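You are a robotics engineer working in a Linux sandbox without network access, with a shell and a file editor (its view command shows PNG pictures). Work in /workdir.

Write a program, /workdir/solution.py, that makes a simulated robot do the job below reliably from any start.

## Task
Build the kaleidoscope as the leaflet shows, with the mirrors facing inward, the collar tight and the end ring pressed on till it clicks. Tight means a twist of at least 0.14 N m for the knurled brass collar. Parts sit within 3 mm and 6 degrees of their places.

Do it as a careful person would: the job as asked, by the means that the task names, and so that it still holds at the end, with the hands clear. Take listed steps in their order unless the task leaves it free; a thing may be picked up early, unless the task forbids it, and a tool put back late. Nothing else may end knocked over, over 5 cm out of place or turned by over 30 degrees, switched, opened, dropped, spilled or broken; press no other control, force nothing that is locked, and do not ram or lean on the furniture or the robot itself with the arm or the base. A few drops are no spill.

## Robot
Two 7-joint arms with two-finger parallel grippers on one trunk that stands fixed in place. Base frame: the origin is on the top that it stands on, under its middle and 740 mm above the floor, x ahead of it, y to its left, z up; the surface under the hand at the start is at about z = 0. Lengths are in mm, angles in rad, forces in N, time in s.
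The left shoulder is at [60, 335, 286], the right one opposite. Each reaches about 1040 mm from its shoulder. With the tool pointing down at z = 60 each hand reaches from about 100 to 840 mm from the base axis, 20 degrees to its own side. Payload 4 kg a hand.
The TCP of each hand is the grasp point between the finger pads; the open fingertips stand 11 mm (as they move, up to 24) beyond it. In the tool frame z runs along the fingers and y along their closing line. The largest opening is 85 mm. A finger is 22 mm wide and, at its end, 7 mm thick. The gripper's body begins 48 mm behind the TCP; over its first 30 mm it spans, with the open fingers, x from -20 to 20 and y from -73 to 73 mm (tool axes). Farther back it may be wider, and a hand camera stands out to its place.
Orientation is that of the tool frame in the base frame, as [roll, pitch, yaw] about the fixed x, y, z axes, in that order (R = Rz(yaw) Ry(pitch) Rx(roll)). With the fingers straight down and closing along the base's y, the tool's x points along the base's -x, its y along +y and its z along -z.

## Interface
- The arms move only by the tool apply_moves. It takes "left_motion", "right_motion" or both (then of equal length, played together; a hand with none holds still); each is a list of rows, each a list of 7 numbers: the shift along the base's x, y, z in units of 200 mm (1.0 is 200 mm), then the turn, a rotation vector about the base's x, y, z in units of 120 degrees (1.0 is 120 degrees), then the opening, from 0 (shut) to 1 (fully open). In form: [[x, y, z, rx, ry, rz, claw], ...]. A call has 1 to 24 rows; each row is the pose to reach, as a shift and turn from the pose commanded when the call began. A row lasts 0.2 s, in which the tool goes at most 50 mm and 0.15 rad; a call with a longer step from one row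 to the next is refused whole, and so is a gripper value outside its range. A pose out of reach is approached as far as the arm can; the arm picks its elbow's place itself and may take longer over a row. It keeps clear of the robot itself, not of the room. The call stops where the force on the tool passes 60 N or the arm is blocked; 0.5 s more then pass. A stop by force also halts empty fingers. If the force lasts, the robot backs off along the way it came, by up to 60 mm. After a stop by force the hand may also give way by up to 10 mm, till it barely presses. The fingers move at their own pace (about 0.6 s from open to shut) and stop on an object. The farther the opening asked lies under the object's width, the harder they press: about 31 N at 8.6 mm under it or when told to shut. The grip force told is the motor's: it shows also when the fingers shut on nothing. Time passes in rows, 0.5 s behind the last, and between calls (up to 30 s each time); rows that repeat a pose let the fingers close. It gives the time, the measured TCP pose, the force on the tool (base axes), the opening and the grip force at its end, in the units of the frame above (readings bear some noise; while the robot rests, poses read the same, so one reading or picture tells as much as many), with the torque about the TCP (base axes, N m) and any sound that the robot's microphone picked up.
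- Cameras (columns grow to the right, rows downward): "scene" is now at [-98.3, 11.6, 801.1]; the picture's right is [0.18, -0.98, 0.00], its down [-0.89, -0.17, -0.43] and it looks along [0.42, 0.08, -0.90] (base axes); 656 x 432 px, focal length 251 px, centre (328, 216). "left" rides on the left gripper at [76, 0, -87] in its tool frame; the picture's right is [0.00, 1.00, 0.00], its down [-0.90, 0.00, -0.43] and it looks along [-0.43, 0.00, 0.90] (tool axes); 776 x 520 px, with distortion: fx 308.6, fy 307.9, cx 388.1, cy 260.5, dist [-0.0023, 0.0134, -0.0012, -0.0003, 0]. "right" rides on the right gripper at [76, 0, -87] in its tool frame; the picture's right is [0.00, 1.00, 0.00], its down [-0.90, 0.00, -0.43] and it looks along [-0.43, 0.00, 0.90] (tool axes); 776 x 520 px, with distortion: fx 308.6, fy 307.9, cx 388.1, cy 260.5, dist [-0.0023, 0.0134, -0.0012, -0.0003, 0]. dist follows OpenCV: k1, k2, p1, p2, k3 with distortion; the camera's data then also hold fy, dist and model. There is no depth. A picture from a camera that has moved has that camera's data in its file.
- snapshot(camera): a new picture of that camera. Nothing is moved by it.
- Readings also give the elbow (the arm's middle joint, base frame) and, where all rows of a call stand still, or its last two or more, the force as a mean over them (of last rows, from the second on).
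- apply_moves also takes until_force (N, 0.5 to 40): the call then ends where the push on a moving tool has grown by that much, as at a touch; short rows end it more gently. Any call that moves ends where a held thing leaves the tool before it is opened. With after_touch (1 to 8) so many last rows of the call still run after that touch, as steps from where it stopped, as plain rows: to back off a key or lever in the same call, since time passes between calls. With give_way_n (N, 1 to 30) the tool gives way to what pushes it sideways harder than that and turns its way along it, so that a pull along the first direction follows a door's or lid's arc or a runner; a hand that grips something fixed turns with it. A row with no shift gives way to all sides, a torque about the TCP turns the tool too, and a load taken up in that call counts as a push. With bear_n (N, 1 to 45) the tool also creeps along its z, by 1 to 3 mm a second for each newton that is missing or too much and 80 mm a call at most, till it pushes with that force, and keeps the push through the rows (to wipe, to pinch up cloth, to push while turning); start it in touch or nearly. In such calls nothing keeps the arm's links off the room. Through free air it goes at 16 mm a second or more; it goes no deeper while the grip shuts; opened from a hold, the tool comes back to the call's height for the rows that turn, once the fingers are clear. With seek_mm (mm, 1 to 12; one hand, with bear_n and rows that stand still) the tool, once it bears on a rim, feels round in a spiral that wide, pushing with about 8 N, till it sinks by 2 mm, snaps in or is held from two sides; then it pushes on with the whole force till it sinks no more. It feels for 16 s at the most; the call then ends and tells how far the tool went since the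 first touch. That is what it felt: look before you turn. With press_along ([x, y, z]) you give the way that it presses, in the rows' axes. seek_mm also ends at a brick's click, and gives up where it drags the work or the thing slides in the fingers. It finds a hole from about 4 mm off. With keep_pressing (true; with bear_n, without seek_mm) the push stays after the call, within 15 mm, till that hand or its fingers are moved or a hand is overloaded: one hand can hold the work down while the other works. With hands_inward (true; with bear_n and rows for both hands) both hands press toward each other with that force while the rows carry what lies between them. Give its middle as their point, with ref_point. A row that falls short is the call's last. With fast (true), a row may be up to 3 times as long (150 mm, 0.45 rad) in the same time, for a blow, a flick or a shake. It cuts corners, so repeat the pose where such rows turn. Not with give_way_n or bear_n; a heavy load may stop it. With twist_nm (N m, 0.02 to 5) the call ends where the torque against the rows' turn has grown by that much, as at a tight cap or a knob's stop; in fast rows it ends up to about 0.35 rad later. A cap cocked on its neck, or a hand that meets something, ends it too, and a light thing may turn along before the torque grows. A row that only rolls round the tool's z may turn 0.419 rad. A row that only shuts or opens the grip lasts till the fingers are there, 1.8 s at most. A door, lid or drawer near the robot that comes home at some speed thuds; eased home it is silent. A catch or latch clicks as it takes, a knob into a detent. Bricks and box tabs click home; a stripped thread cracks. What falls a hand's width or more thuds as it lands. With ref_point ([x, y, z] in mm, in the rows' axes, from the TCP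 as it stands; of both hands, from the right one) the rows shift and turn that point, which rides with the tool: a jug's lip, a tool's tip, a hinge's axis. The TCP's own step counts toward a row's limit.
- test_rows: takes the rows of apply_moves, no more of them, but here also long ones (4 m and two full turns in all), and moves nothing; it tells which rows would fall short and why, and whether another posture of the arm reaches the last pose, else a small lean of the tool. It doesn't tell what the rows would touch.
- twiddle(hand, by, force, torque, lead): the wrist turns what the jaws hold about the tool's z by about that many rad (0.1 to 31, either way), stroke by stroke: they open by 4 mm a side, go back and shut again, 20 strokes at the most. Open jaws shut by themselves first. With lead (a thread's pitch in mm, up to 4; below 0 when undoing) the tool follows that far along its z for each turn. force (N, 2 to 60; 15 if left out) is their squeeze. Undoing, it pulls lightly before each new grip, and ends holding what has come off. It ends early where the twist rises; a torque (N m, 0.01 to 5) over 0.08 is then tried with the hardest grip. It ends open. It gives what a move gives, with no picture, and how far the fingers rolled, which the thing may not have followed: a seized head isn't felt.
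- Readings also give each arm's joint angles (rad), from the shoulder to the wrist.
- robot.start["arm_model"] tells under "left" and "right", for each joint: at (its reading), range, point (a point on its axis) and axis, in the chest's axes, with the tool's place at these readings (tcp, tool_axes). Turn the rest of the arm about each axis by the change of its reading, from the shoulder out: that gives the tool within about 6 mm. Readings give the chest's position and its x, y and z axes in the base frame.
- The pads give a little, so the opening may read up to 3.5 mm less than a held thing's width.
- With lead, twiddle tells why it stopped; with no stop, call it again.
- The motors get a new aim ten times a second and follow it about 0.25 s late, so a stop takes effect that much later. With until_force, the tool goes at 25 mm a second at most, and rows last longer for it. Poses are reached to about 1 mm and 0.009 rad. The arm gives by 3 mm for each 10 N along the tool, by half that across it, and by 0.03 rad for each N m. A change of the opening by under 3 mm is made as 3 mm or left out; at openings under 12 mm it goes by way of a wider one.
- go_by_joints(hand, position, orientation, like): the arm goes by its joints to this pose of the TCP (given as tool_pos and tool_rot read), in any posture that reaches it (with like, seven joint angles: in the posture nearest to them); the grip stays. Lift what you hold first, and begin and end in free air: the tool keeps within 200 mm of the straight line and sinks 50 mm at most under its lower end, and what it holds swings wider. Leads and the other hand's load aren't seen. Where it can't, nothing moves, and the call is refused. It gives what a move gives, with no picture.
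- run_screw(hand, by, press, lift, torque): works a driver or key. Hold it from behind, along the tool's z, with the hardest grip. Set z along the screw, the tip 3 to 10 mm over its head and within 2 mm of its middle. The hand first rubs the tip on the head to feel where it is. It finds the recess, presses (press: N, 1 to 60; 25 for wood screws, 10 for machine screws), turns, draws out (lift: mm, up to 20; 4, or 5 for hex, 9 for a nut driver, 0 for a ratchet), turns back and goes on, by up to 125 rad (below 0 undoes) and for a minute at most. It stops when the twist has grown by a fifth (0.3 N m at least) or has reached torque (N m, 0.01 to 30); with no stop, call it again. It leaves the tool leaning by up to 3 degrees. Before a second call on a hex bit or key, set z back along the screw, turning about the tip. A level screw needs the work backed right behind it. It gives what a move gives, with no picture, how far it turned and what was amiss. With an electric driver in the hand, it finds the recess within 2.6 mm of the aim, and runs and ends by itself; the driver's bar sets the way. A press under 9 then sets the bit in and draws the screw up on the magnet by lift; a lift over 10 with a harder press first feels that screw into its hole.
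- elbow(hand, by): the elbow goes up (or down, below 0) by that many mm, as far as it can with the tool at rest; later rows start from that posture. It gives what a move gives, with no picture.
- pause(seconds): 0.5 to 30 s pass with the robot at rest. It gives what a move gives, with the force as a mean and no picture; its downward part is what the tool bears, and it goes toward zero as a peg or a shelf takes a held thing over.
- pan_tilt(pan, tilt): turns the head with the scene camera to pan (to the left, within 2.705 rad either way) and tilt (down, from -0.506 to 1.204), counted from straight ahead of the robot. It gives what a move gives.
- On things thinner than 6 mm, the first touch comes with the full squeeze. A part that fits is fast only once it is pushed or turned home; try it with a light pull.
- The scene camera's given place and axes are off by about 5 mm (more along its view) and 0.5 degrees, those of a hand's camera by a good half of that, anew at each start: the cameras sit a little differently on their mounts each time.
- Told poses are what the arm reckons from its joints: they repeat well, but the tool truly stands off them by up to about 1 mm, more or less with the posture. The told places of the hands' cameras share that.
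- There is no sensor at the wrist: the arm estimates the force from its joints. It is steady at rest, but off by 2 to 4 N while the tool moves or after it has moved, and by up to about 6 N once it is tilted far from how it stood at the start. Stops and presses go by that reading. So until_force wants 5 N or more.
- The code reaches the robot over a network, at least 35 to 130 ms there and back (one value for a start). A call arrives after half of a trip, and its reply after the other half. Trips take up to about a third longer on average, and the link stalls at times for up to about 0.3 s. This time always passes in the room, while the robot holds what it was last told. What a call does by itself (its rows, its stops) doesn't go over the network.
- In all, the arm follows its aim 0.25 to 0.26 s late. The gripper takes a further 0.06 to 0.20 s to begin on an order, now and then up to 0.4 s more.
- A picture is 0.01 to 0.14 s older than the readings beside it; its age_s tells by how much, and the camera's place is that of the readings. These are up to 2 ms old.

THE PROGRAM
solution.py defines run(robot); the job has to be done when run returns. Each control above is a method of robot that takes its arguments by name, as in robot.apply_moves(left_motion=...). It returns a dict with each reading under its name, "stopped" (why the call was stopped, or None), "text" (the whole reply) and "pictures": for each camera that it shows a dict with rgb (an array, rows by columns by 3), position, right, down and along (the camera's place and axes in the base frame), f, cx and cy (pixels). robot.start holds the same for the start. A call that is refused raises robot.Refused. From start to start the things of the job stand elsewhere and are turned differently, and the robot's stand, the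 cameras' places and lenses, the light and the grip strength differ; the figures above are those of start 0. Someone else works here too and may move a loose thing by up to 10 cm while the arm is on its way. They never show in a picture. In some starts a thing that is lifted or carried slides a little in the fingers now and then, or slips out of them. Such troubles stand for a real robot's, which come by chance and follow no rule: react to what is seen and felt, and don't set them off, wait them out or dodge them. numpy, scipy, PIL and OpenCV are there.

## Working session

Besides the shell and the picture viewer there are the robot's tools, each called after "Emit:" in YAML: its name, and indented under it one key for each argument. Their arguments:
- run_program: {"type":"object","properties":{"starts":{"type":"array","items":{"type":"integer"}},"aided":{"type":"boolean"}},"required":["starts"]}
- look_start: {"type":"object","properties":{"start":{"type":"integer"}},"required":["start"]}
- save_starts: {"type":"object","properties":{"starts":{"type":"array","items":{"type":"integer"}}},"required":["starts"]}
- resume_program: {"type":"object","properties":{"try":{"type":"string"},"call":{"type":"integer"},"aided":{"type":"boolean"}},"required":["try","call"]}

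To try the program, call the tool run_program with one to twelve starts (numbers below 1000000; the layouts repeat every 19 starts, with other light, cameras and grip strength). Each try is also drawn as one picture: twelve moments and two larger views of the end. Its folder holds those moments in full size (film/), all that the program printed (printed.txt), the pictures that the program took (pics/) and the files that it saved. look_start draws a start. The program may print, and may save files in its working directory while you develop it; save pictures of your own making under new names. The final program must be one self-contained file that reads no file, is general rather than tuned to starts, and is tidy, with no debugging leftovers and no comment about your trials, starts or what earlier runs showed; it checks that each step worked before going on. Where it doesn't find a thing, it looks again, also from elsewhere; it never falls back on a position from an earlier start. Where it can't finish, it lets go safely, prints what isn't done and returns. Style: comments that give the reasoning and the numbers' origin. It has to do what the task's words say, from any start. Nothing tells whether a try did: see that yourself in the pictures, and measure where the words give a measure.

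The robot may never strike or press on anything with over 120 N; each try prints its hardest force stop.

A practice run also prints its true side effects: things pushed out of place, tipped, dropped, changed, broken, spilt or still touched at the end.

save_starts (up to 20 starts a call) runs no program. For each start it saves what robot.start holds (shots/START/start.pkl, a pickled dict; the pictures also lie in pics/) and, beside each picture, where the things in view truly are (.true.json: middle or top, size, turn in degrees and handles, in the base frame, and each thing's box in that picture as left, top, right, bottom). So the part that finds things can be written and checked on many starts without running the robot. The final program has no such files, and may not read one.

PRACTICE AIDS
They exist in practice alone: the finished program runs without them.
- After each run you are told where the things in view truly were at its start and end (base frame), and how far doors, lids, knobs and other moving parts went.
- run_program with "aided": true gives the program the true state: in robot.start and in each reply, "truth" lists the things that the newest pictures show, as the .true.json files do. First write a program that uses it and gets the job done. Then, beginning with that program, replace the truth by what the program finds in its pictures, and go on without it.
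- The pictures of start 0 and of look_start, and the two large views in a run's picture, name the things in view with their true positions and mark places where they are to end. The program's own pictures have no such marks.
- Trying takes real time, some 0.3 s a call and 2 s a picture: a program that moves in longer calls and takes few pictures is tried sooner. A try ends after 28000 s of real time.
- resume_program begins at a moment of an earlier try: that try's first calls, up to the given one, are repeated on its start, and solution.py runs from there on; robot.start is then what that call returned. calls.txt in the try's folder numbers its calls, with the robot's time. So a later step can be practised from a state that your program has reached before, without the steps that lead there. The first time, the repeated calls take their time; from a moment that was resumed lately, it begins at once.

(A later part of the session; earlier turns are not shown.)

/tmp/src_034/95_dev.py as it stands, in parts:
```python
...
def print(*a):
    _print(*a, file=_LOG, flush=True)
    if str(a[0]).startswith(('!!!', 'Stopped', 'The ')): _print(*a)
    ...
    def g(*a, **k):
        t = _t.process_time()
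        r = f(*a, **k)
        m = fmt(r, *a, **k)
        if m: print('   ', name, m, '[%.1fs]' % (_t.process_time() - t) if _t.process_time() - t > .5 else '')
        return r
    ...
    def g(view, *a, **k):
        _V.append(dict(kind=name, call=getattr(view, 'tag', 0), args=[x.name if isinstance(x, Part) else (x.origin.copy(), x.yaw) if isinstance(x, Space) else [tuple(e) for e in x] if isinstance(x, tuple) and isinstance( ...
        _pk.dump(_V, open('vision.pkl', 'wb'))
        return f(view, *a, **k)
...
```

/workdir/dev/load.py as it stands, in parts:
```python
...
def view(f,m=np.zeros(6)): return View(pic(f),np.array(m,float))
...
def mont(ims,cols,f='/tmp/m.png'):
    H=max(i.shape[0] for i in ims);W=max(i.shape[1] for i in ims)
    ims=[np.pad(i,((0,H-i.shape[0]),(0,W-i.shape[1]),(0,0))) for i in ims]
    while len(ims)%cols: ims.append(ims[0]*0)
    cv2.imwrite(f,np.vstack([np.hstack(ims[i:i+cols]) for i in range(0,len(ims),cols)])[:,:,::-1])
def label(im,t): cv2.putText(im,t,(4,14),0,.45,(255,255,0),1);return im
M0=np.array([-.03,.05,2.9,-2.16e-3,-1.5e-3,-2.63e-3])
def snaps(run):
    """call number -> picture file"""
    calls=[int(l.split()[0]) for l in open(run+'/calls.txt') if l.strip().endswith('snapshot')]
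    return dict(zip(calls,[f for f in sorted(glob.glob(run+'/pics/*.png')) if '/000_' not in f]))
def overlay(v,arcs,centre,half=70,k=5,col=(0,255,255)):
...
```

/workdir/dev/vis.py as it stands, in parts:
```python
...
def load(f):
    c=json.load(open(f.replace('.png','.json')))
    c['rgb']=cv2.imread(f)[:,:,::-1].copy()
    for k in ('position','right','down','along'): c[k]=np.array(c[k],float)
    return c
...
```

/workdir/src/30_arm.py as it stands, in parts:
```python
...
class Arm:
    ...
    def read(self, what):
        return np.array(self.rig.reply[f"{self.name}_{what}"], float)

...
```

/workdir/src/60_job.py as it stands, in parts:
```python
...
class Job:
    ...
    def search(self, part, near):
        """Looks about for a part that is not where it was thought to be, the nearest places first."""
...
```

```bash
cd /workdir && python3 dev/summ.py 037 && grep -n "twiddle" runs/037_start104/log.txt | cut -c1-260 | head -20; grep -n "twiddle" runs/037_start83/log.txt | cut -c1-260 | head -20
```

```text
037_start104 tries [2, 1, 2] sw 37 | s5 #97 it slipped out of the finge ; collar at [ 72. 171.  20.] ; collar at [ 72. 171.  20.]
037_start74 tries [1, 1, 2] sw 26 | 
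037_start79 tries [1, 1, 1] sw 12 | 
037_start80 tries [1, 1, 1] sw 17 | s4 slid 3 ; s8 lies_in_place frosted pane False [0.6s] ; s8 centre_part done
037_start81 tries [1, 1, 1] sw 22 | 
037_start82 tries [1, 2, 1] sw 19 | 
037_start83 tries [1, 2, 1] sw 12 | collar at [ 65. 146.  20.] ; collar at [ 35. 102.  20.] ; collar at [ 36. 102.  20.]
037_start84 tries [1, 1, 1] sw 21 | 
037_start90 tries [1, 1, 1] sw 28 | 
037_start91 tries [1, 1, 1] sw 39 | chip dish at [ -16. -204.   20.] ; chip dish at [   6. -162.   20.] ; chip dish at [   6. -162.   20.] ; chip dish q0.51
037_start93 tries [2, 1, 2] sw 37 | 
037_start97 tries [1, 1, 2] sw 30 | 
160:#120 L t209 twiddle [ 189.3 -300.   164.4] az-238.6 tl-0.0 roll20 q7 -24 sw-12 [ 74.  54. -12.  49.   9.  78.] F [-0.4, 0.4, 0.2] w 70.5 fingers rolled: 2.094 strokes: 2
162:#122 L t221 twiddle [ 189.9 -299.7  164.6] az-238.4 tl0.1 roll20 q7 -24 sw-12 [ 74.  54. -11.  49.   9.  78.] F [-1.0, -0.7, 0.0] w 69.9 fingers rolled: 2.094 strokes: 2
164:#124 L t233 twiddle [ 189.9 -300.3  164.1] az-238.5 tl-0.0 roll20 q7 -24 sw-11 [ 74.  54. -11.  49.   9.  78.] F [-0.2, -0.3, 0.5] w 69.9 fingers rolled: 2.094 strokes: 2
166:#126 L t245 twiddle [ 190. -300.  163.] az-238.4 tl0.1 roll20 q7 -24 sw-11 [ 74.  54. -11.  49.   9.  78.] F [-0.9, -0.3, -0.4] w 70.5 fingers rolled: 2.094 strokes: 2
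168:#128 L t258 twiddle [ 189.6 -300.5  162.2] az-238.3 tl0.0 roll20 q7 -24 sw-11 [ 74.  54. -11.  49.   9.  78.] F [0.2, -0.5, 1.9] w 69.9 fingers rolled: 2.094 strokes: 2
170:#130 L t270 twiddle [ 189.7 -300.2  162.4] az-238.5 tl0.2 roll20 q7 -24 sw-11 [ 74.  54. -10.  48.   9.  78.] F [0.3, -1.1, -0.2] w 69.9 fingers rolled: 2.094 strokes: 2
172:#132 L t281 twiddle [ 189.7 -300.   162.1] az-238.3 tl0.1 roll20 q7 -24 sw-11 [ 74.  54. -10.  49.   8.  78.] F [-0.3, -1.0, 0.1] w 70.5 fingers rolled: 2.094 strokes: 2
174:#134 L t293 twiddle [ 189.7 -299.7  161.6] az-238.5 tl0.2 roll20 q7 -24 sw-11 [ 75.  54. -10.  49.   8.  78.] F [-0.5, -0.9, -0.5] w 69.9 fingers rolled: 2.094 strokes: 2
176:#136 L t305 twiddle [ 189.8 -300.3  160.8] az-238.4 tl0.0 roll20 q7 -24 sw-11 [ 74.  54. -10.  49.   8.  78.] F [-0.2, 1.1, -0.3] w 69.6 fingers rolled: 2.094 strokes: 2
178:#138 L t321 twiddle [ 189.7 -300.8  161.2] az-131.4 tl0.1 roll127 q7 -122 sw8 [ 83.  53.  12.  50. -10.  78.] F [-0.3, -0.6, 0.3] w 69.9 fingers rolled: 0.14 strokes: 2 stopped: the twist at the wrist rose to the torque asked for
180:#140 L t334 twiddle [ 189.9 -300.7  161.3] az-132.0 tl0.2 roll126 q7 -121 sw7 [ 83.  53.  12.  50. -10.  78.] F [0.6, -1.2, 0.6] w 69.9 fingers rolled: 0.157 strokes: 2 stopped: the twist at the wrist rose to the torque asked for
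136:#90 L t150 twiddle [276.1 218.5 164.4] az-267.0 tl0.1 roll-60 q7 58 sw-2 [ 13.   5. -14. 133.   2.  43.] F [1.5, -0.3, 0.1] w 70.3 fingers rolled: 2.618 strokes: 2
138:#92 L t163 twiddle [275.4 218.9 164.3] az-267.1 tl-0.1 roll-60 q7 58 sw-3 [ 12.   5. -16. 133.   2.  42.] F [0.9, -1.2, -0.5] w 70.3 fingers rolled: 2.618 strokes: 2
140:#94 L t177 twiddle [276.3 219.9 163.7] az-267.2 tl-0.0 roll-60 q7 58 sw-3 [ 11.   5. -17. 133.   2.  43.] F [0.1, -1.9, -0.2] w 69.5 fingers rolled: 2.618 strokes: 2
142:#96 L t190 twiddle [276.6 219.2 162.8] az-266.9 tl-0.0 roll-60 q7 58 sw-3 [ 11.   5. -17. 133.   2.  42.] F [0.4, 0.4, -0.2] w 70.3 fingers rolled: 2.618 strokes: 2
144:#98 L t204 twiddle [276.2 219.4 162.3] az-267.2 tl-0.0 roll-60 q7 58 sw-3 [ 10.   5. -18. 133.   2.  42.] F [0.6, -1.0, -0.1] w 70.3 fingers rolled: 2.618 strokes: 2
146:#100 L t217 twiddle [276.7 219.6 161.8] az-267.1 tl0.2 roll-60 q7 57 sw-3 [ 10.   5. -18. 133.   3.  42.] F [1.7, -1.3, 0.3] w 69.5 fingers rolled: 2.618 strokes: 2
148:#102 L t230 twiddle [275.8 219.1 161. ] az-267.4 tl0.1 roll-60 q7 57 sw-3 [ 10.   5. -19. 133.   3.  42.] F [0.8, -0.8, -0.3] w 70.3 fingers rolled: 2.618 strokes: 2
150:#104 L t247 twiddle [276.6 219.6 160.4] az-150.2 tl0.1 roll57 q7 -57 sw-2 [ 19.   5.  -8. 134.   1.  41.] F [1.2, -0.9, 0.3] w 69.9 fingers rolled: 0.384 strokes: 2 stopped: the twist at the wrist rose to the torque asked for
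152:#106 L t260 twiddle [276.6 220.  161. ] az-127.1 tl0.0 roll80 q7 -80 sw-2 [ 21.   5.  -6. 134.   1.  42.] F [1.4, -0.8, -0.7] w 69.9 fingers rolled: 0.035 strokes: 2 stopped: the twist at the wrist rose to the torque asked for
```

View /workdir/runs/037_start104/film.png

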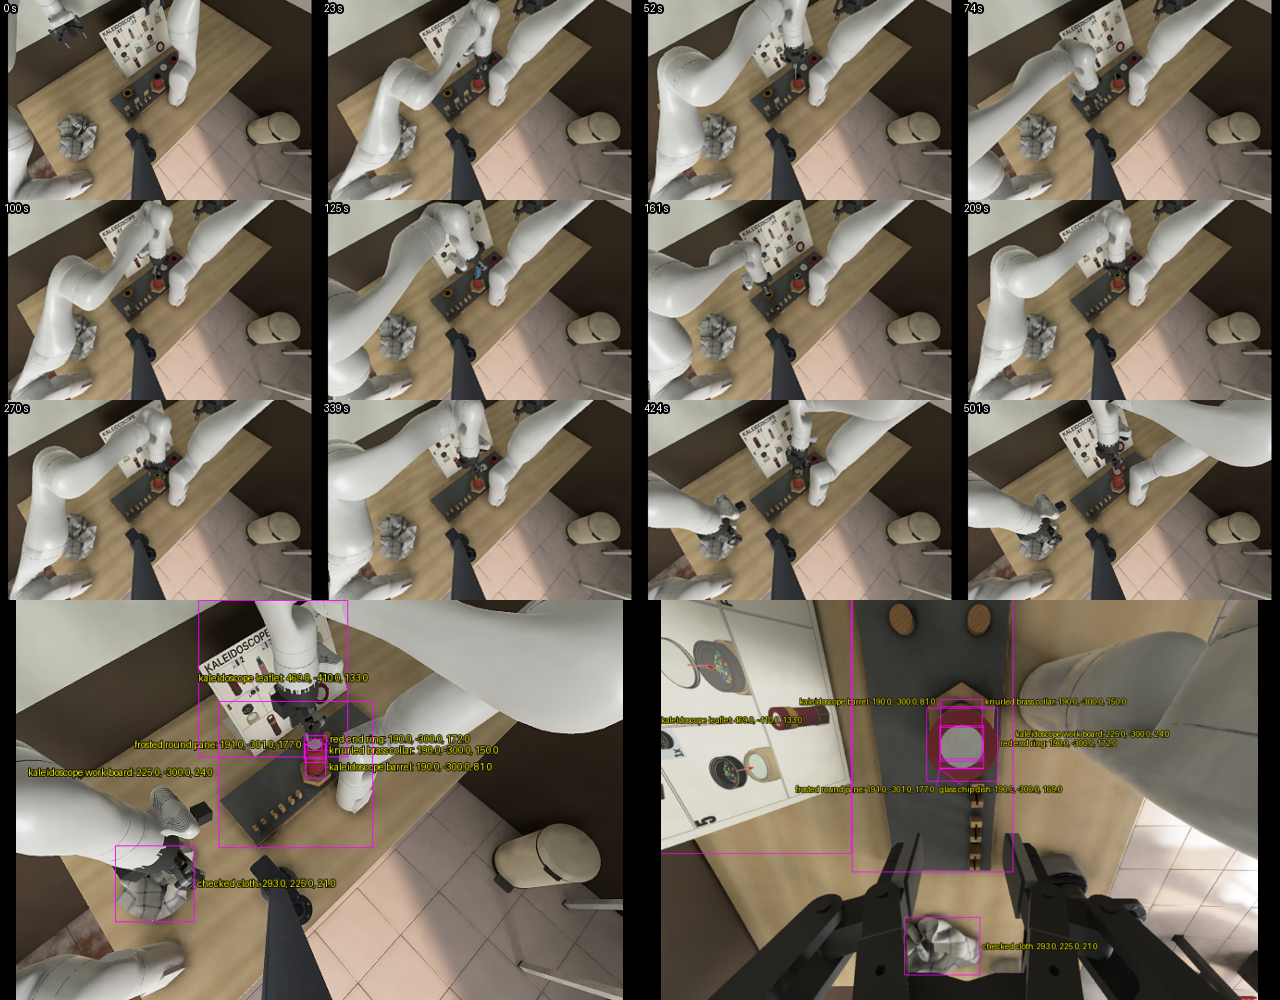

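```bash
cd /workdir && awk '/=== step 8/,/=== step 9/' runs/037_start80/log.txt | cut -c1-230; echo; awk '/=== step 7/,/=== step 8/' runs/037_start91/log.txt | cut -c1-230; cat dev/load.py
```

```text
=== step 8 after call 141
    plan_part frosted pane cost 3 left tilt 0 pick 570 put 600 
#142 L t320 n7 [242.4  88.7 102.7] az-149.9 tl0.1 roll83 q7 -97 sw-9  F [1.2, 0.8, 0.7] w 60.5
#143 snap left
    spot frosted pane [242.81  89.27  38.  ] q1.00 g0.13 board [  69.56 -115.     38.  ] 
#144 L t323 n9 uf6 [243.7  88.8  57.5] az-149.9 tl0.1 roll83 q7 -101 sw-8  F [2.8, 0.2, 1.9] w 60.5
    settle #146 err [-0.24 -0.4   0.09] 
#147 L t328 n1 [243.1  89.6  58.2] az-149.9 tl0.1 roll83 q7 -101 sw-8  F [1.3, 0.7, 0.7] w 43.5
#148 L t329 n3 [242.5  89.6 103. ] az-149.8 tl-0.0 roll83 q7 -96 sw-8  F [1.0, 1.6, 0.0] w 43.5
#149 L t331 n7 [252.4 181.7 224.3] az-120.4 tl0.3 roll97 q7 -95 sw0  F [1.8, 1.1, 0.9] w 43.5
#150 snap left
    fit_round [275.4  220.45 160.5 ] q0.98 g0.16 d [0.45 0.68] 
#151 L t332 n2 [275.4 220.8 214.3] az-119.9 tl-0.3 roll87 q7 -87 sw-1  F [0.8, 0.7, -0.5] w 43.5
    settle #155 err [-0.01  0.01  0.2 ] 
#156 L t338 n5 uf8 [275.6 221.3 203. ] az-119.9 tl-0.0 roll87 q7 -86 sw-1  F [1.1, 1.8, -0.7] w 43.5
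#157 L t341 n10 uf8 [275.  220.9 199.1] az-119.9 tl-0.0 roll87 q7 -87 sw-1  F [1.6, 1.2, 1.9] w 43.5 TOUCH
#158 L t342 n1 [275.  220.9 199. ] az-119.9 tl-0.0 roll87 q7 -87 sw-1  F [1.8, 1.0, 1.5] w 54.0
    land_part bottom 178.8 (landing 179.0) 
#159 L t343 n1 [274.8 221.1 214. ] az-119.9 tl-0.0 roll87 q7 -86 sw-1  F [1.9, 0.3, 0.1] w 54.0
#160 L t344 n2 [250.1 194.3 242.6] az-134.8 tl-0.2 roll81 q7 -79 sw1  F [0.9, 1.3, 0.2] w 54.0
#161 snap left
    fit_round [273.28 221.76 175.  ] q0.99 g0.69 d [-2.12  1.31] 
#162 L t347 n11 [244.  238.6 241.8] az-210.2 tl0.2 roll-4 q7 4 sw-1  F [1.7, -0.3, 0.1] w 54.0
#163 snap left
    fit_round [273.26 221.87 175.  ] q0.79 g0.69 d [-2.14  1.42] 
#164 L t351 n13 [258.3 189.9 241.4] az-119.7 tl-0.2 roll96 q7 -94 sw1  F [1.2, 0.6, 0.3] w 54.0
#165 snap left
    fit_round [273.19 221.83 175.  ] q0.94 g0.68 d [-2.21  1.38] 
    lies_in_place frosted pane False [0.6s]
#166 L t353 n6 [275.2 220.  240.4] az-75.1 tl0.5 roll131 q7 -129 sw0  F [2.2, -0.3, 0.4] w 84.8
#167 L t355 n10 uf6 [275.1 220.7 201.1] az-75.3 tl0.4 roll131 q7 -130 sw-1  F [1.1, 0.5, 1.2] w 84.8
    settle #169 err [0.39 0.03 0.19] 
#170 L t359 n1 [275.6 220.2 200. ] az-75.3 tl0.4 roll131 q7 -131 sw-1  F [2.6, 0.4, 0.8] w 44.8
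#171 L t360 n1 [275.6 220.3 200. ] az-75.3 tl0.4 roll131 q7 -131 sw-1  F [2.6, 0.4, 0.7] w 58.0
#172 L t362 n2 [275.5 220.1 239.5] az-75.3 tl0.5 roll131 q7 -129 sw1  F [1.5, -0.2, 0.0] w 58.0
#173 L t367 n22 [275.4 220.6 239.2] az-239.9 tl0.1 roll-33 q7 34 sw-0  F [2.0, 1.4, 0.9] w 84.8
#174 L t370 n14 [275.4 220.2 240. ] az14.6 tl-0.3 roll-139 q7 139 sw-1  F [2.3, -0.1, 0.5] w 84.8
#175 L t373 n10 uf6 [275.5 220.6 201.8] az14.8 tl-0.3 roll-139 q7 139 sw-1  F [1.9, 1.7, 0.9] w 84.8
    settle #176 err [-0.08  0.04  0.19] 
#177 L t375 n1 [275.4 220.5 199.9] az14.8 tl-0.3 roll-139 q7 139 sw-1  F [1.1, 2.1, 1.3] w 44.8
#178 L t376 n1 [275.4 220.5 199.8] az14.8 tl-0.3 roll-139 q7 139 sw-1  F [1.1, 2.1, 1.3] w 58.0
#179 L t377 n2 [275.3 220.7 240.6] az14.8 tl-0.1 roll-138 q7 139 sw-1  F [1.4, 0.6, -0.3] w 58.0
#180 L t382 n22 [276.2 220.5 239.2] az-184.5 tl-0.1 roll22 q7 -21 sw0  F [1.3, 1.7, 1.2] w 84.8
#181 L t386 n15 [274.7 220.7 239.5] az-75.1 tl0.2 roll132 q7 -129 sw1  F [1.2, 1.0, 1.7] w 84.8
#182 L t389 n10 uf6 [275.2 220.4 201.4] az-75.3 tl0.1 roll132 q7 -131 sw-1  F [2.2, 0.5, 0.7] w 84.8
    settle #183 err [-0.11  0.1   0.29] 
#184 L t391 n1 [275.3 220.7 199.9] az-74.8 tl0.1 roll132 q7 -132 sw-1  F [1.7, 0.8, 0.0] w 44.8
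#185 L t392 n1 [275.3 220.6 199.9] az-74.8 tl0.1 roll132 q7 -132 sw-1  F [1.8, 0.9, 0.1] w 58.0
#186 L t393 n2 [275.3 220.6 240.9] az-74.7 tl0.2 roll132 q7 -130 sw1  F [1.9, 0.0, -0.3] w 58.0
    centre_part done 
#187 L t394 n1 [275.4 220.4 240.5] az-74.8 tl0.1 roll132 q7 -130 sw1  F [1.8, -0.2, 0.0] w 58.0
#188 L t396 n1 [285.  187.  241.9] az-75.2 tl-0.3 roll137 q7 -137 sw-1  F [2.3, -0.3, 0.7] w 58.0
#189 snap left
    fit_round [275.53 221.29 175.  ] q1.00 g0.56 d [0.13 0.85] 
    lies_in_place frosted pane True 
=== step 9 after call 189

=== step 7 after call 137
    plan_part chip dish cost 46 right tilt 25 pick 195 put 210 [1.1s]
#138 R t345 n22 [ 171.3 -508.6  191.3] az-165.5 tl25.3 roll46 q7 42 sw-6 [ -1.  10.  36. 129.  16.  61.] F [0.7, -1.2, 0.5] w 67.2
#139 R t346 n3 [ 171.6 -507.7   94. ] az-165.1 tl25.0 roll46 q7 43 sw-13 [ -7.  26.  32. 137.  11.  36.] F [-0.9, -2.1, 0.3] w 67.2
#140 snap right
    spot chip dish [ 173.31 -502.93   20.  ] q0.64 g0.01 board [ -15.79 -204.18   20.  ] 
    plan_part chip dish cost 32 right tilt 25 pick 195 put 180 [1.0s]
#141 R t348 n1 [ 176.6 -502.8   96.3] az-164.9 tl24.8 roll45 q7 43 sw-13 [ -5.  25.  32. 137.  10.  37.] F [-0.2, -1.8, 0.5] w 67.2
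#142 snap right
    spot chip dish [ 195.61 -461.06   20.  ] q0.85 g0.06 board [   6.39 -162.26   20.  ] 
    plan_part chip dish cost 43 right tilt 25 pick 150 put 180 [1.1s]
#143 R t351 n7 [ 197.7 -462.1   95.2] az-210.2 tl25.0 roll8 q7 28 sw-17 [-12.  30.  36. 130. -13.  51.] F [0.1, -2.4, 1.2] w 67.2
#144 snap right
    spot chip dish [ 195.63 -460.89   20.  ] q0.51 g-0.04 board [   6.42 -162.08   20.  ] 
#145 R t354 n10 uf6 [ 197.5 -462.1   49.3] az-210.2 tl25.0 roll8 q7 32 sw-17 [-16.  37.  32. 131. -18.  42.] F [-0.2, -1.1, 1.0] w 67.2
    settle #147 err [-0.12 -0.25  0.32] 
#148 R t358 n1 [ 198.2 -462.2   50.4] az-210.2 tl24.9 roll8 q7 32 sw-17 [-16.  37.  32. 131. -18.  42.] F [1.1, -1.1, 0.5] w 50.4
#149 R t359 n3 [ 197.8 -462.6   95.5] az-210.2 tl24.9 roll8 q7 28 sw-16 [-12.  30.  36. 130. -12.  51.] F [0.2, -0.7, -0.2] w 50.4
#150 R t361 n8 [ 147.  -298.6  220.8] az-180.0 tl24.9 roll-8 q7 -8 sw2 [ 23.  -3.  14. 134.  -3.  74.] F [0.6, -1.2, 0.1] w 50.4
#151 snap right
    fit_round [ 189.2 -299.   157.3] q0.92 g-0.04 d [-0.43 -0.21] 
#152 R t362 n2 [ 193.2 -298.6  210.4] az-180.2 tl25.4 roll-7 q7 -3 sw-1 [ 21.   5.  16. 128.  -4.  72.] F [0.4, -2.4, 1.6] w 50.4
    settle #160 err [ 0.25 -0.14  0.49] 
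#161 R t374 n5 uf8 [ 192.1 -299.1  199.4] az-180.4 tl24.8 roll-7 q7 -3 sw-1 [ 21.   6.  16. 130.  -4.  69.] F [-1.1, -1.7, 0.8] w 50.4
#162 R t376 n14 uf8 [ 191.8 -299.2  190.6] az-180.4 tl24.8 roll-7 q7 -2 sw-1 [ 21.   7.  16. 131.  -4.  67.] F [-0.1, -0.6, 1.9] w 50.4 TOUCH
#163 R t378 n1 [ 191.8 -299.2  190.5] az-180.4 tl24.8 roll-7 q7 -2 sw-1 [ 21.   7.  16. 131.  -4.  67.] F [-0.2, -0.6, 1.3] w 60.3
    land_part bottom 160.1 (landing 160.5) 
#164 R t378 n1 [ 192.1 -299.3  212.2] az-180.4 tl24.7 roll-7 q7 -3 sw-0 [ 21.   4.  16. 129.  -3.  72.] F [1.3, -1.1, -0.4] w 60.3
#165 R t382 n17 [ 198.5 -333.5  239.6] az-74.7 tl0.4 roll106 q7 81 sw24 [ 43. -25.  25. 136.  12.  68.] F [0.5, -0.7, 1.8] w 60.3
#166 snap right
    fit_round [ 189.71 -298.59  160.5 ] q0.81 g0.12 d [0.5  0.41] 
    lies_in_place chip dish True 
=== step 8 after call 166
import glob,json,pickle,sys
exec(''.join(open(f).read() for f in sorted(glob.glob('/workdir/src/[0-8]*.py'))))
np.set_printoptions(precision=2,suppress=True,linewidth=170)
BOARDS=json.load(open('/workdir/dev/boards.json'))
def pic(f):
    c=json.load(open(f.replace('.png','.json')));c['rgb']=cv2.imread(f)[:,:,::-1].copy();return c
def view(f,m=np.zeros(6)): return View(pic(f),np.array(m,float))
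def patch(v,c,z,half=35,res=.15,yaw=0,g=.6):
    a=np.arange(-half,half+1e-6,res)
    im=v.colours(level_grid(c,yaw,-a,-a,z))
    return np.ascontiguousarray((np.clip(im/255,0,1)**g*255).astype(np.uint8))
def ring(im,r,half=35,res=.15,col=(0,255,255),c=(0,0)):
    for a in np.arange(0,360,15):
        cv2.circle(im,(int(round((half-c[1]+r*np.cos(np.radians(a)))/res)),int(round((half-c[0]+r*np.sin(np.radians(a)))/res))),1,col,-1)
    return im
def mont(ims,cols,f='/tmp/m.png'):
    H=max(i.shape[0] for i in ims);W=max(i.shape[1] for i in ims)
    ims=[np.pad(i,((0,H-i.shape[0]),(0,W-i.shape[1]),(0,0))) for i in ims]
    while len(ims)%cols: ims.append(ims[0]*0)
    cv2.imwrite(f,np.vstack([np.hstack(ims[i:i+cols]) for i in range(0,len(ims),cols)])[:,:,::-1])
def label(im,t): cv2.putText(im,t,(4,14),0,.45,(255,255,0),1);return im
M0=np.array([-.03,.05,2.9,-2.16e-3,-1.5e-3,-2.63e-3])
def snaps(run):
    """call number -> picture file"""
    calls=[int(l.split()[0]) for l in open(run+'/calls.txt') if l.strip().endswith('snapshot')]
    return dict(zip(calls,[f for f in sorted(glob.glob(run+'/pics/*.png')) if '/000_' not in f]))
def overlay(v,arcs,centre,half=70,k=5,col=(0,255,255)):
    c=v.pixels(np.array(centre,float)).round().astype(int)
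    im=np.pad((np.clip(v.rgb/255,0,1)**.7*255).astype(np.uint8),((half,half),(half,half),(0,0)))[c[1]:c[1]+2*half,c[0]:c[0]+2*half]
    im=cv2.resize(im,None,fx=k,fy=k,interpolation=cv2.INTER_CUBIC)
    for a,cl in arcs:
      for p,_,_ in a:
        for q in v.pixels(p): cv2.circle(im,tuple(((q-c+half+.5)*k-.5).round().astype(int)),1,cl,-1)
    return im
```

```bash
cd /workdir && grep -h -B1 "lies_in_place frosted" runs/03[567]_start*/log.txt | grep fit_round | awk '{print}' | sed 's/.*\] q/q/' | tr '\n' ';' | cut -c1-2500; echo; grep -h "spot chip dish" runs/03[3567]_start*/log.txt | sed 's/.*\] q/q/' | cut -c1-12 | tr '\n' ' '; grep -h "mount" runs/037_start91/log.txt | cut -c1-200
cat > /tmp/a.py <<'E'
exec(open('/workdir/dev/load.py').read())
s=snaps('/workdir/runs/037_start91')
ims=[]
for c in (140,142,144):
    im=cv2.imread(s[c])[:,:,::-1];ims.append(np.ascontiguousarray((np.clip(im/255,0,1)**.7*255).astype(np.uint8)))
mont(ims,2)
E
python3 /tmp/a.py
```

```text
q0.99 g0.38 d [ 0.07 -0.45] ;q1.00 g0.42 d [-0.12 -0.36] ;q0.96 g0.33 d [-0.26  0.93] ;q1.00 g0.41 d [0.48 0.97] ;q1.00 g0.52 d [0.13 0.65] ;q1.00 g0.41 d [-0.06 -0.06] ;q0.90 g0.32 d [-0.61 -0.06] ;q1.00 g0.34 d [-0.11  0.2 ] ;q1.00 g0.33 d [-0.05 -0.34] ;q1.00 g0.53 d [-0.54  0.6 ] ;q0.94 g0.36 d [ 1.22 -0.07] ;q0.96 g0.34 d [0.11 0.89] ;q1.00 g0.37 d [0.02 0.41] ;q1.00 g0.39 d [ 0.27 -0.23] ;q1.00 g0.26 d [-0.24  0.69] ;q0.99 g0.31 d [-0.13 -0.91] ;q1.00 g0.24 d [-0.43  1.15] ;q1.00 g0.48 d [0.01 0.57] ;q1.00 g0.37 d [-0.47  0.99] ;q0.99 g0.55 d [-0.74  0.54] ;q1.00 g0.43 d [-0.28  1.35] ;q1.00 g0.25 d [ 0.46 -0.43] ;q0.99 g0.26 d [-1.24  0.68] ;q0.99 g0.40 d [ 0.73 -0.45] ;q1.00 g0.35 d [0.56 0.49] ;q0.90 g0.77 d [-1.91  1.03] ;q0.94 g0.68 d [-2.21  1.38] ;q1.00 g0.56 d [0.13 0.85] ;q1.00 g0.43 d [-0.52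 -0.35] ;q1.00 g0.36 d [ 0.6  -0.57] ;q1.00 g0.48 d [ 0.18 -0.37] ;q1.00 g0.48 d [ 1.01 -0.18] ;q1.00 g0.27 d [-0.49  1.04] ;q1.00 g0.45 d [-0.03  0.95] ;q0.99 g0.48 d [ 0.86 -0.23] ;q1.00 g0.33 d [0.33 1.45] ;

q1.00 g0.12  q1.00 g0.11  q0.74 g0.05  q0.89 g0.07  q1.00 g0.06  q0.98 g0.07  q0.95 g0.01  q0.94 g0.01  q0.71 g0.01  q0.95 g0.00  q0.82 g-0.02 q0.80 g-0.04 q0.90 g0.03  q0.94 g0.08  q0.92 g0.06  q0.76 g0.00  q0.94 g0.19  q0.94 g0.05  q0.88 g0.14  q0.89 g0.01  q0.94 g0.06  q0.90 g0.18  q0.72 g-0.02 q0.95 g0.12  q0.87 g0.05  q0.95 g0.14  q0.94 g-0.05 q0.94 g0.08  q0.79 g-0.05 q0.92 g0.21  q0.90 g0.11  q0.89 g0.25  q0.89 g0.17  q0.95 g-0.05 q0.71 g-0.03 q0.95 g0.11  q0.78 g0.06  q0.92 g0.19  q0.95 g0.14  q0.92 g0.10  q0.89 g0.04  q0.94 g0.16  q0.89 g0.13  q0.74 g0.04  q0.64 g0.01  q0.85 g0.06  q0.51 g-0.04 q0.93 g0.11  q0.83 g0.06  
```

View /tmp/m.png

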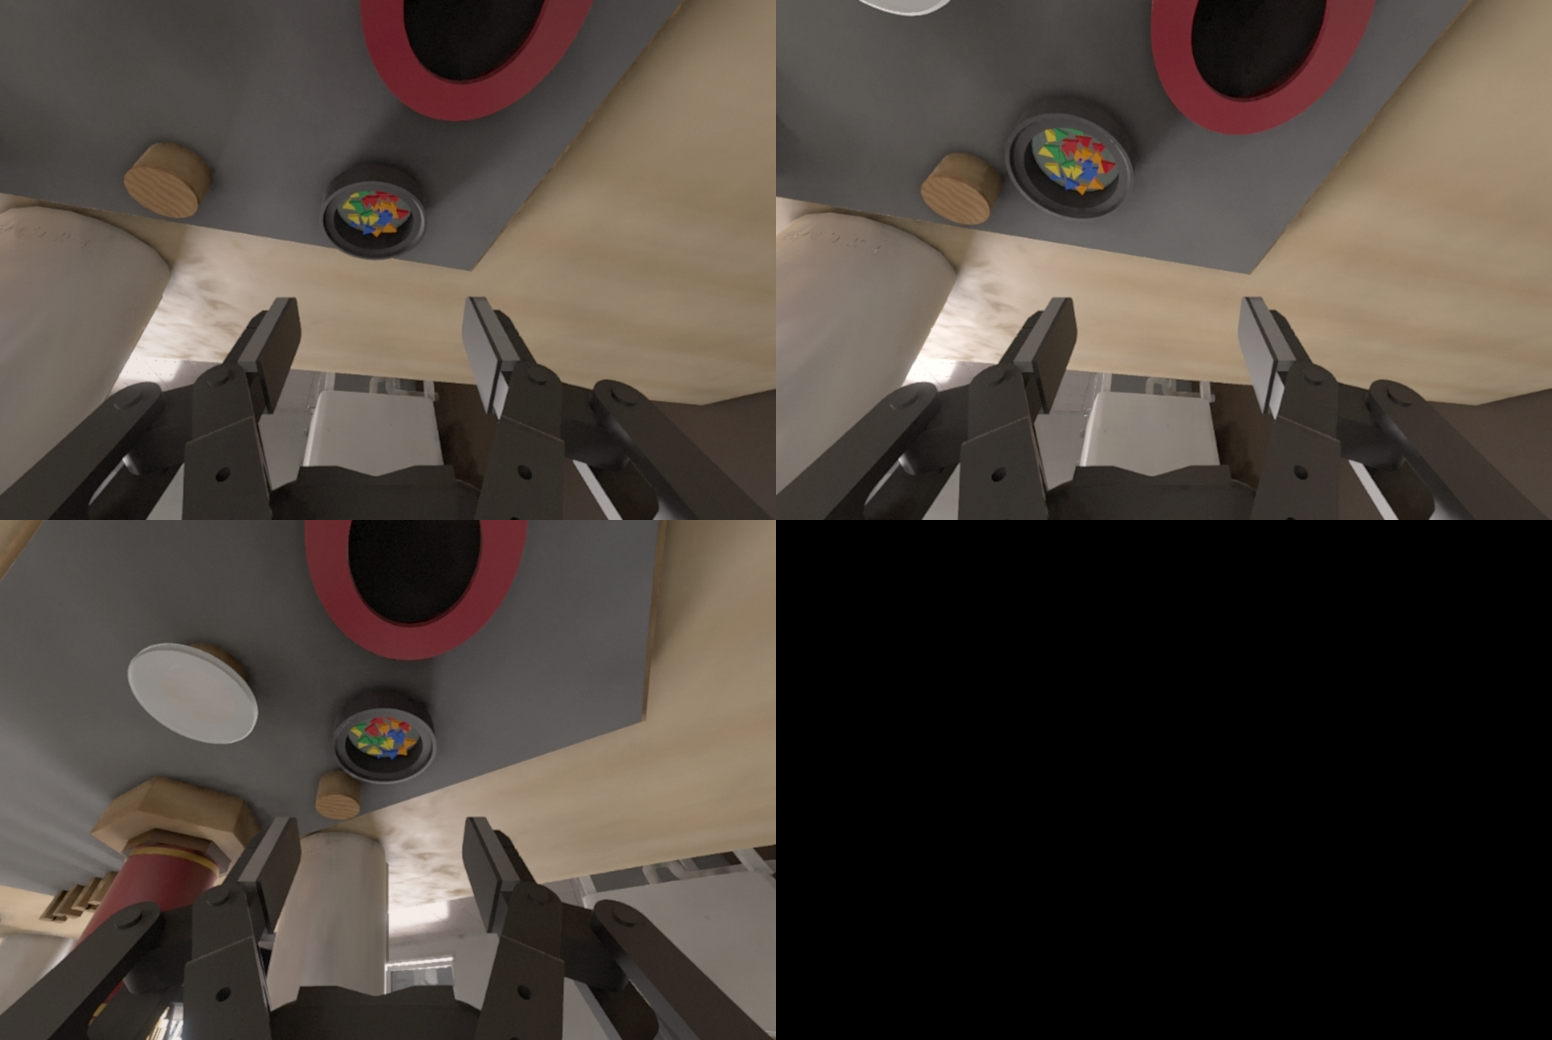

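```bash
cd /workdir && cat > /tmp/b.py <<'E'
import glob,re,numpy as np,collections
D=collections.defaultdict(list)
for f in sorted(glob.glob('/workdir/runs/03[23567]_start*/log.txt')):
    L=open(f).read().split('\n');last=None
    for l in L:
        m=re.search(r'fit_round .* q([\d.]+) g([-\d.]+) d \[(.*)\]',l)
        if m: last=(float(m[1]),float(m[2]),np.linalg.norm(np.array(m[3].split(),float)))
        m=re.search(r'lies_in_place (.*) (True|False)',l)
        if m: D[m[1]].append((*last,m[2],f.split('/')[-2]))
for k,v in D.items():
    a=np.array([x[:3] for x in v])
    print(k,len(v),'q',np.percentile(a[:,0],[0,10,50]).round(2),'g',np.percentile(a[:,1],[0,10,50,90,100]).round(2),'d',np.percentile(a[:,2],[50,90,100]).round(2))
    for x in v:
        if x[2]>1.5 or x[3]=='False' or x[1]>.6: print('    ',np.round(x[:3],2),x[3:])
E
python3 /tmp/b.py
```

```text
collar 44 q [0.68 0.8  0.97] g [-0.52 -0.18 -0.03  0.05  0.09] d [0.31 0.76 0.94]
clear pane 40 q [0.62 0.83 0.92] g [-0.12 -0.1  -0.01  0.05  0.16] d [0.37 0.63 1.14]
chip dish 40 q [0.81 0.9  0.94] g [0.01 0.05 0.1  0.17 0.21] d [0.73 1.05 1.33]
frosted pane 40 q [0.49 0.94 1.  ] g [0.24 0.27 0.4  0.55 0.77] d [0.86 1.42 2.61]
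     [0.49 0.65 1.44] ('False', '033_start6')
     [0.9  0.77 2.17] ('True', '037_start79')
     [0.94 0.68 2.61] ('False', '037_start80')
end ring 38 q [0.95 0.97 0.98] g [-0.09 -0.05  0.03  0.11  0.2 ] d [0.22 0.41 0.7 ]
```

```bash
cd /workdir && awk '/=== step 8/,0' runs/037_start79/log.txt | cut -c1-200; awk '/=== step 8/,/=== step 9/' runs/033_start6/log.txt | grep -v '^#' | cut -c1-200
cat > /tmp/a.py <<'E'
exec(open('/workdir/dev/load.py').read())
ims=[]
import re
for run,org in (('037_start79',(276,219)),('037_start80',(276,219)),('037_start83',(276,219))):
    s=snaps('/workdir/runs/'+run)
    L=open('/workdir/runs/'+run+'/log.txt').read()
    seg=L[L.index('=== step 8'):L.index('=== step 9')]
    cs=[int(c) for c in re.findall(r'#(\d+) snap',seg)][2:]
    for c in cs:
        v=view(s[c],M0)
        ims.append(label(overlay(v,[],(*org,177),half=75,k=3),run+' %d'%c))
mont(ims,3)
E
python3 /tmp/a.py
```

```text
=== step 8 after call 144
    plan_part frosted pane cost 3 left tilt 0 pick 570 put 600 
#145 L t313 n7 [244.5  88.2 102.2] az-150.0 tl-0.2 roll83 q7 -98 sw-9  F [0.5, -0.1, 2.3] w 60.4
#146 snap left
    spot frosted pane [244.33  88.58  38.  ] q1.00 g0.25 board [  69.83 -115.28   38.  ] 
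#147 L t316 n9 uf6 [244.2  89.2  58. ] az-150.0 tl-0.1 roll83 q7 -102 sw-8  F [0.3, 1.3, 0.8] w 60.4
    settle #148 err [-0.57 -0.18  0.19] 
#149 L t318 n1 [244.7  89.1  58.2] az-149.9 tl-0.1 roll83 q7 -102 sw-8  F [0.4, 1.5, 0.8] w 43.6
#150 L t320 n3 [245.3  88.2 104. ] az-150.0 tl-0.2 roll83 q7 -97 sw-9  F [-0.3, 1.8, 0.0] w 43.6
#151 L t322 n7 [253.1 181.8 224.1] az-119.7 tl0.5 roll97 q7 -96 sw-0  F [0.5, 0.2, -0.7] w 43.6
#152 snap left
    fit_round [276.06 220.51 160.5 ] q0.98 g0.29 d [-0.21  0.99] 
#153 L t322 n2 [276.7 221.4 214.8] az-119.9 tl-0.1 roll87 q7 -86 sw-1  F [-0.3, -0.2, 0.1] w 43.6
    settle #158 err [-0.06  0.11 -0.6 ] 
#159 L t330 n5 uf8 [276.7 220.9 203.7] az-119.9 tl-0.1 roll87 q7 -87 sw-1  F [0.1, 0.7, 1.2] w 43.6
#160 L t332 n11 uf8 [276.2 221.  199.5] az-119.9 tl-0.1 roll87 q7 -87 sw-1  F [-0.5, 1.7, 2.3] w 43.6 TOUCH
#161 L t333 n1 [276.1 221.  199.5] az-119.9 tl-0.1 roll87 q7 -87 sw-1  F [-0.4, 1.6, 1.7] w 54.1
    land_part bottom 179.3 (landing 179.0) 
#162 L t334 n1 [276.2 220.9 214.1] az-119.9 tl-0.2 roll87 q7 -86 sw-1  F [-0.6, 0.7, -1.1] w 54.1
#163 L t335 n2 [250.4 194.9 242.2] az-134.9 tl-0.4 roll81 q7 -78 sw1  F [-0.1, 0.8, -0.7] w 54.1
#164 snap left
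    fit_round [274.15 221.55 175.  ] q0.90 g0.77 d [-1.91  1.03] 
    lies_in_place frosted pane True 
=== step 9 after call 164
    plan_part end ring cost 9 left tilt 0 pick 555 put 600 
#165 L t338 n6 [177.8  22.   90.9] az-165.0 tl0.3 roll84 q7 -103 sw-12  F [1.1, 2.4, 0.8] w 73.3
#166 snap left
    spot end ring [176.28  20.91  20.  ] q0.87 g0.16 board [  69.42 -211.26   20.  ] 
#167 L t340 n9 uf6 [176.6  20.9  46.9] az-165.0 tl0.3 roll84 q7 -107 sw-11  F [1.5, 0.5, 1.0] w 73.3
    settle #167 err [-0.26  0.05  0.36] 
#168 L t343 n1 [176.9  19.9  46.7] az-165.0 tl0.3 roll84 q7 -107 sw-11  F [1.1, 1.0, 1.1] w 56.8
#169 L t344 n3 [176.1  20.7  92. ] az-165.0 tl0.3 roll84 q7 -102 sw-11  F [-0.2, 2.4, -0.3] w 56.8
#170 L t347 n10 [253.7 181.2 230.3] az-120.0 tl-0.2 roll98 q7 -96 sw0  F [-0.1, -0.6, -1.3] w 56.8
#171 L t348 n2 [277.1 219.6 221.4] az-120.1 tl0.2 roll87 q7 -85 sw-0  F [-1.1, 0.8, 0.0] w 56.8
    settle #172 err [ 0.15 -0.08  0.8 ] 
#173 L t351 n5 uf8 [276.1 219.9 209.8] az-120.2 tl0.1 roll87 q7 -86 sw-1  F [-0.2, 0.4, 1.4] w 56.8
#174 L t356 n24 uf8 [276.4 218.7 187.7] az-120.2 tl0.2 roll87 q7 -87 sw-1  F [0.0, -0.1, 1.9] w 56.8 TOUCH
#175 L t357 n1 [276.4 218.7 187.6] az-120.2 tl0.2 roll87 q7 -87 sw-1  F [0.2, -0.2, 0.9] w 66.7
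    land_part bottom 160.9 (landing 161.3) 
#176 L t358 n1 [275.7 219.6 215.8] az-120.2 tl0.1 roll87 q7 -86 sw-0  F [0.4, 0.4, -1.2] w 66.7
#177 L t359 n1 [277.  218.9 216.8] az-119.7 tl0.2 roll87 q7 -86 sw-1  F [0.0, 0.8, -0.8] w 44.9
    settle #178 err [-0.19 -0.5  -0.25] 
#179 L t362 n11 uf5 [276.4 219.6 206.8] az-119.7 tl0.2 roll87 q7 -86 sw-1  F [0.4, 0.1, 2.2] w 44.9 TOUCH
#180 L t366 n10 [277.3 219.3 205. ] az-119.6 tl0.0 roll87 q7 -87 sw-1  F [-3.6, 1.9, 21.2] w 44.9 heard: snap
#181 L t367 n3 [276.3 219.5 211.5] az-119.7 tl0.0 roll87 q7 -87 sw-1  F [-0.7, 1.1, -0.6] w 45.2 stopped in row 3 (left hand): the held thing left the tool; the commanded pose is now the measured one
#182 L t367 n1 [276.1 219.8 218.4] az-119.7 tl-0.0 roll87 q7 -86 sw-1  F [-0.1, 0.7, -0.7] w 45.2
#183 L t369 n3 [250.3 194.1 246.4] az-135.0 tl-0.2 roll81 q7 -78 sw1  F [1.8, 1.8, -0.1] w 45.2
#184 snap left
    fit_round [276.16 219.54 160.  ] q0.99 g0.20 d [-0.1   0.01] 
    lies_in_place end ring True 
The kaleidoscope is built.
#185 L t370 n1 [250.7 194.4 246.1] az-134.9 tl-0.1 roll81 q7 -78 sw1  F [1.7, 1.8, 0.1] w 45.2
#186 L t370 n2 [250.8 194.1 291. ] az-134.9 tl-0.2 roll81 q7 -77 sw2  F [0.6, 2.0, -0.6] w 45.2
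=== step 8 after call 123
    plan_part frosted pane cost 4 left tilt 0 pick 495 put 525 
    spot frosted pane [243.98 159.99  38.  ] q1.00 g0.06 board [  70.06 -114.6    38.  ] 
    settle #126 err [ 0.12 -0.13 -0.21] 
!!! dropped frosted pane [  4. -59. 203.] [([3.0, -60.0, 37.0], 49)]
!!! MISS #132 test
    settle #135 err [ 0.09 -0.26  0.29] 
    settle #142 err [-0.09  0.05  0.19] 
    settle #150 err [ 0.07 -0.17  0.39] 
    centre_part done 
    fit_round [276.63 289.3  175.  ] q0.42 g0.56 d [ 0.92 -1.2 ] 
    fit_round [276.75 289.5  175.  ] q0.49 g0.65 d [ 1.03 -1.  ] 
    lies_in_place frosted pane False 
    spot frosted pane NONE 
    spot frosted pane NONE 
    spot frosted pane NONE 
    spot frosted pane NONE 
    spot frosted pane NONE 
    spot frosted pane NONE 
    spot frosted pane NONE 
    spot frosted pane NONE 
    spot frosted pane NONE 
    spot frosted pane NONE 
Stopped at frosted pane: it is nowhere in sight. Not done: frosted pane, end ring.
```

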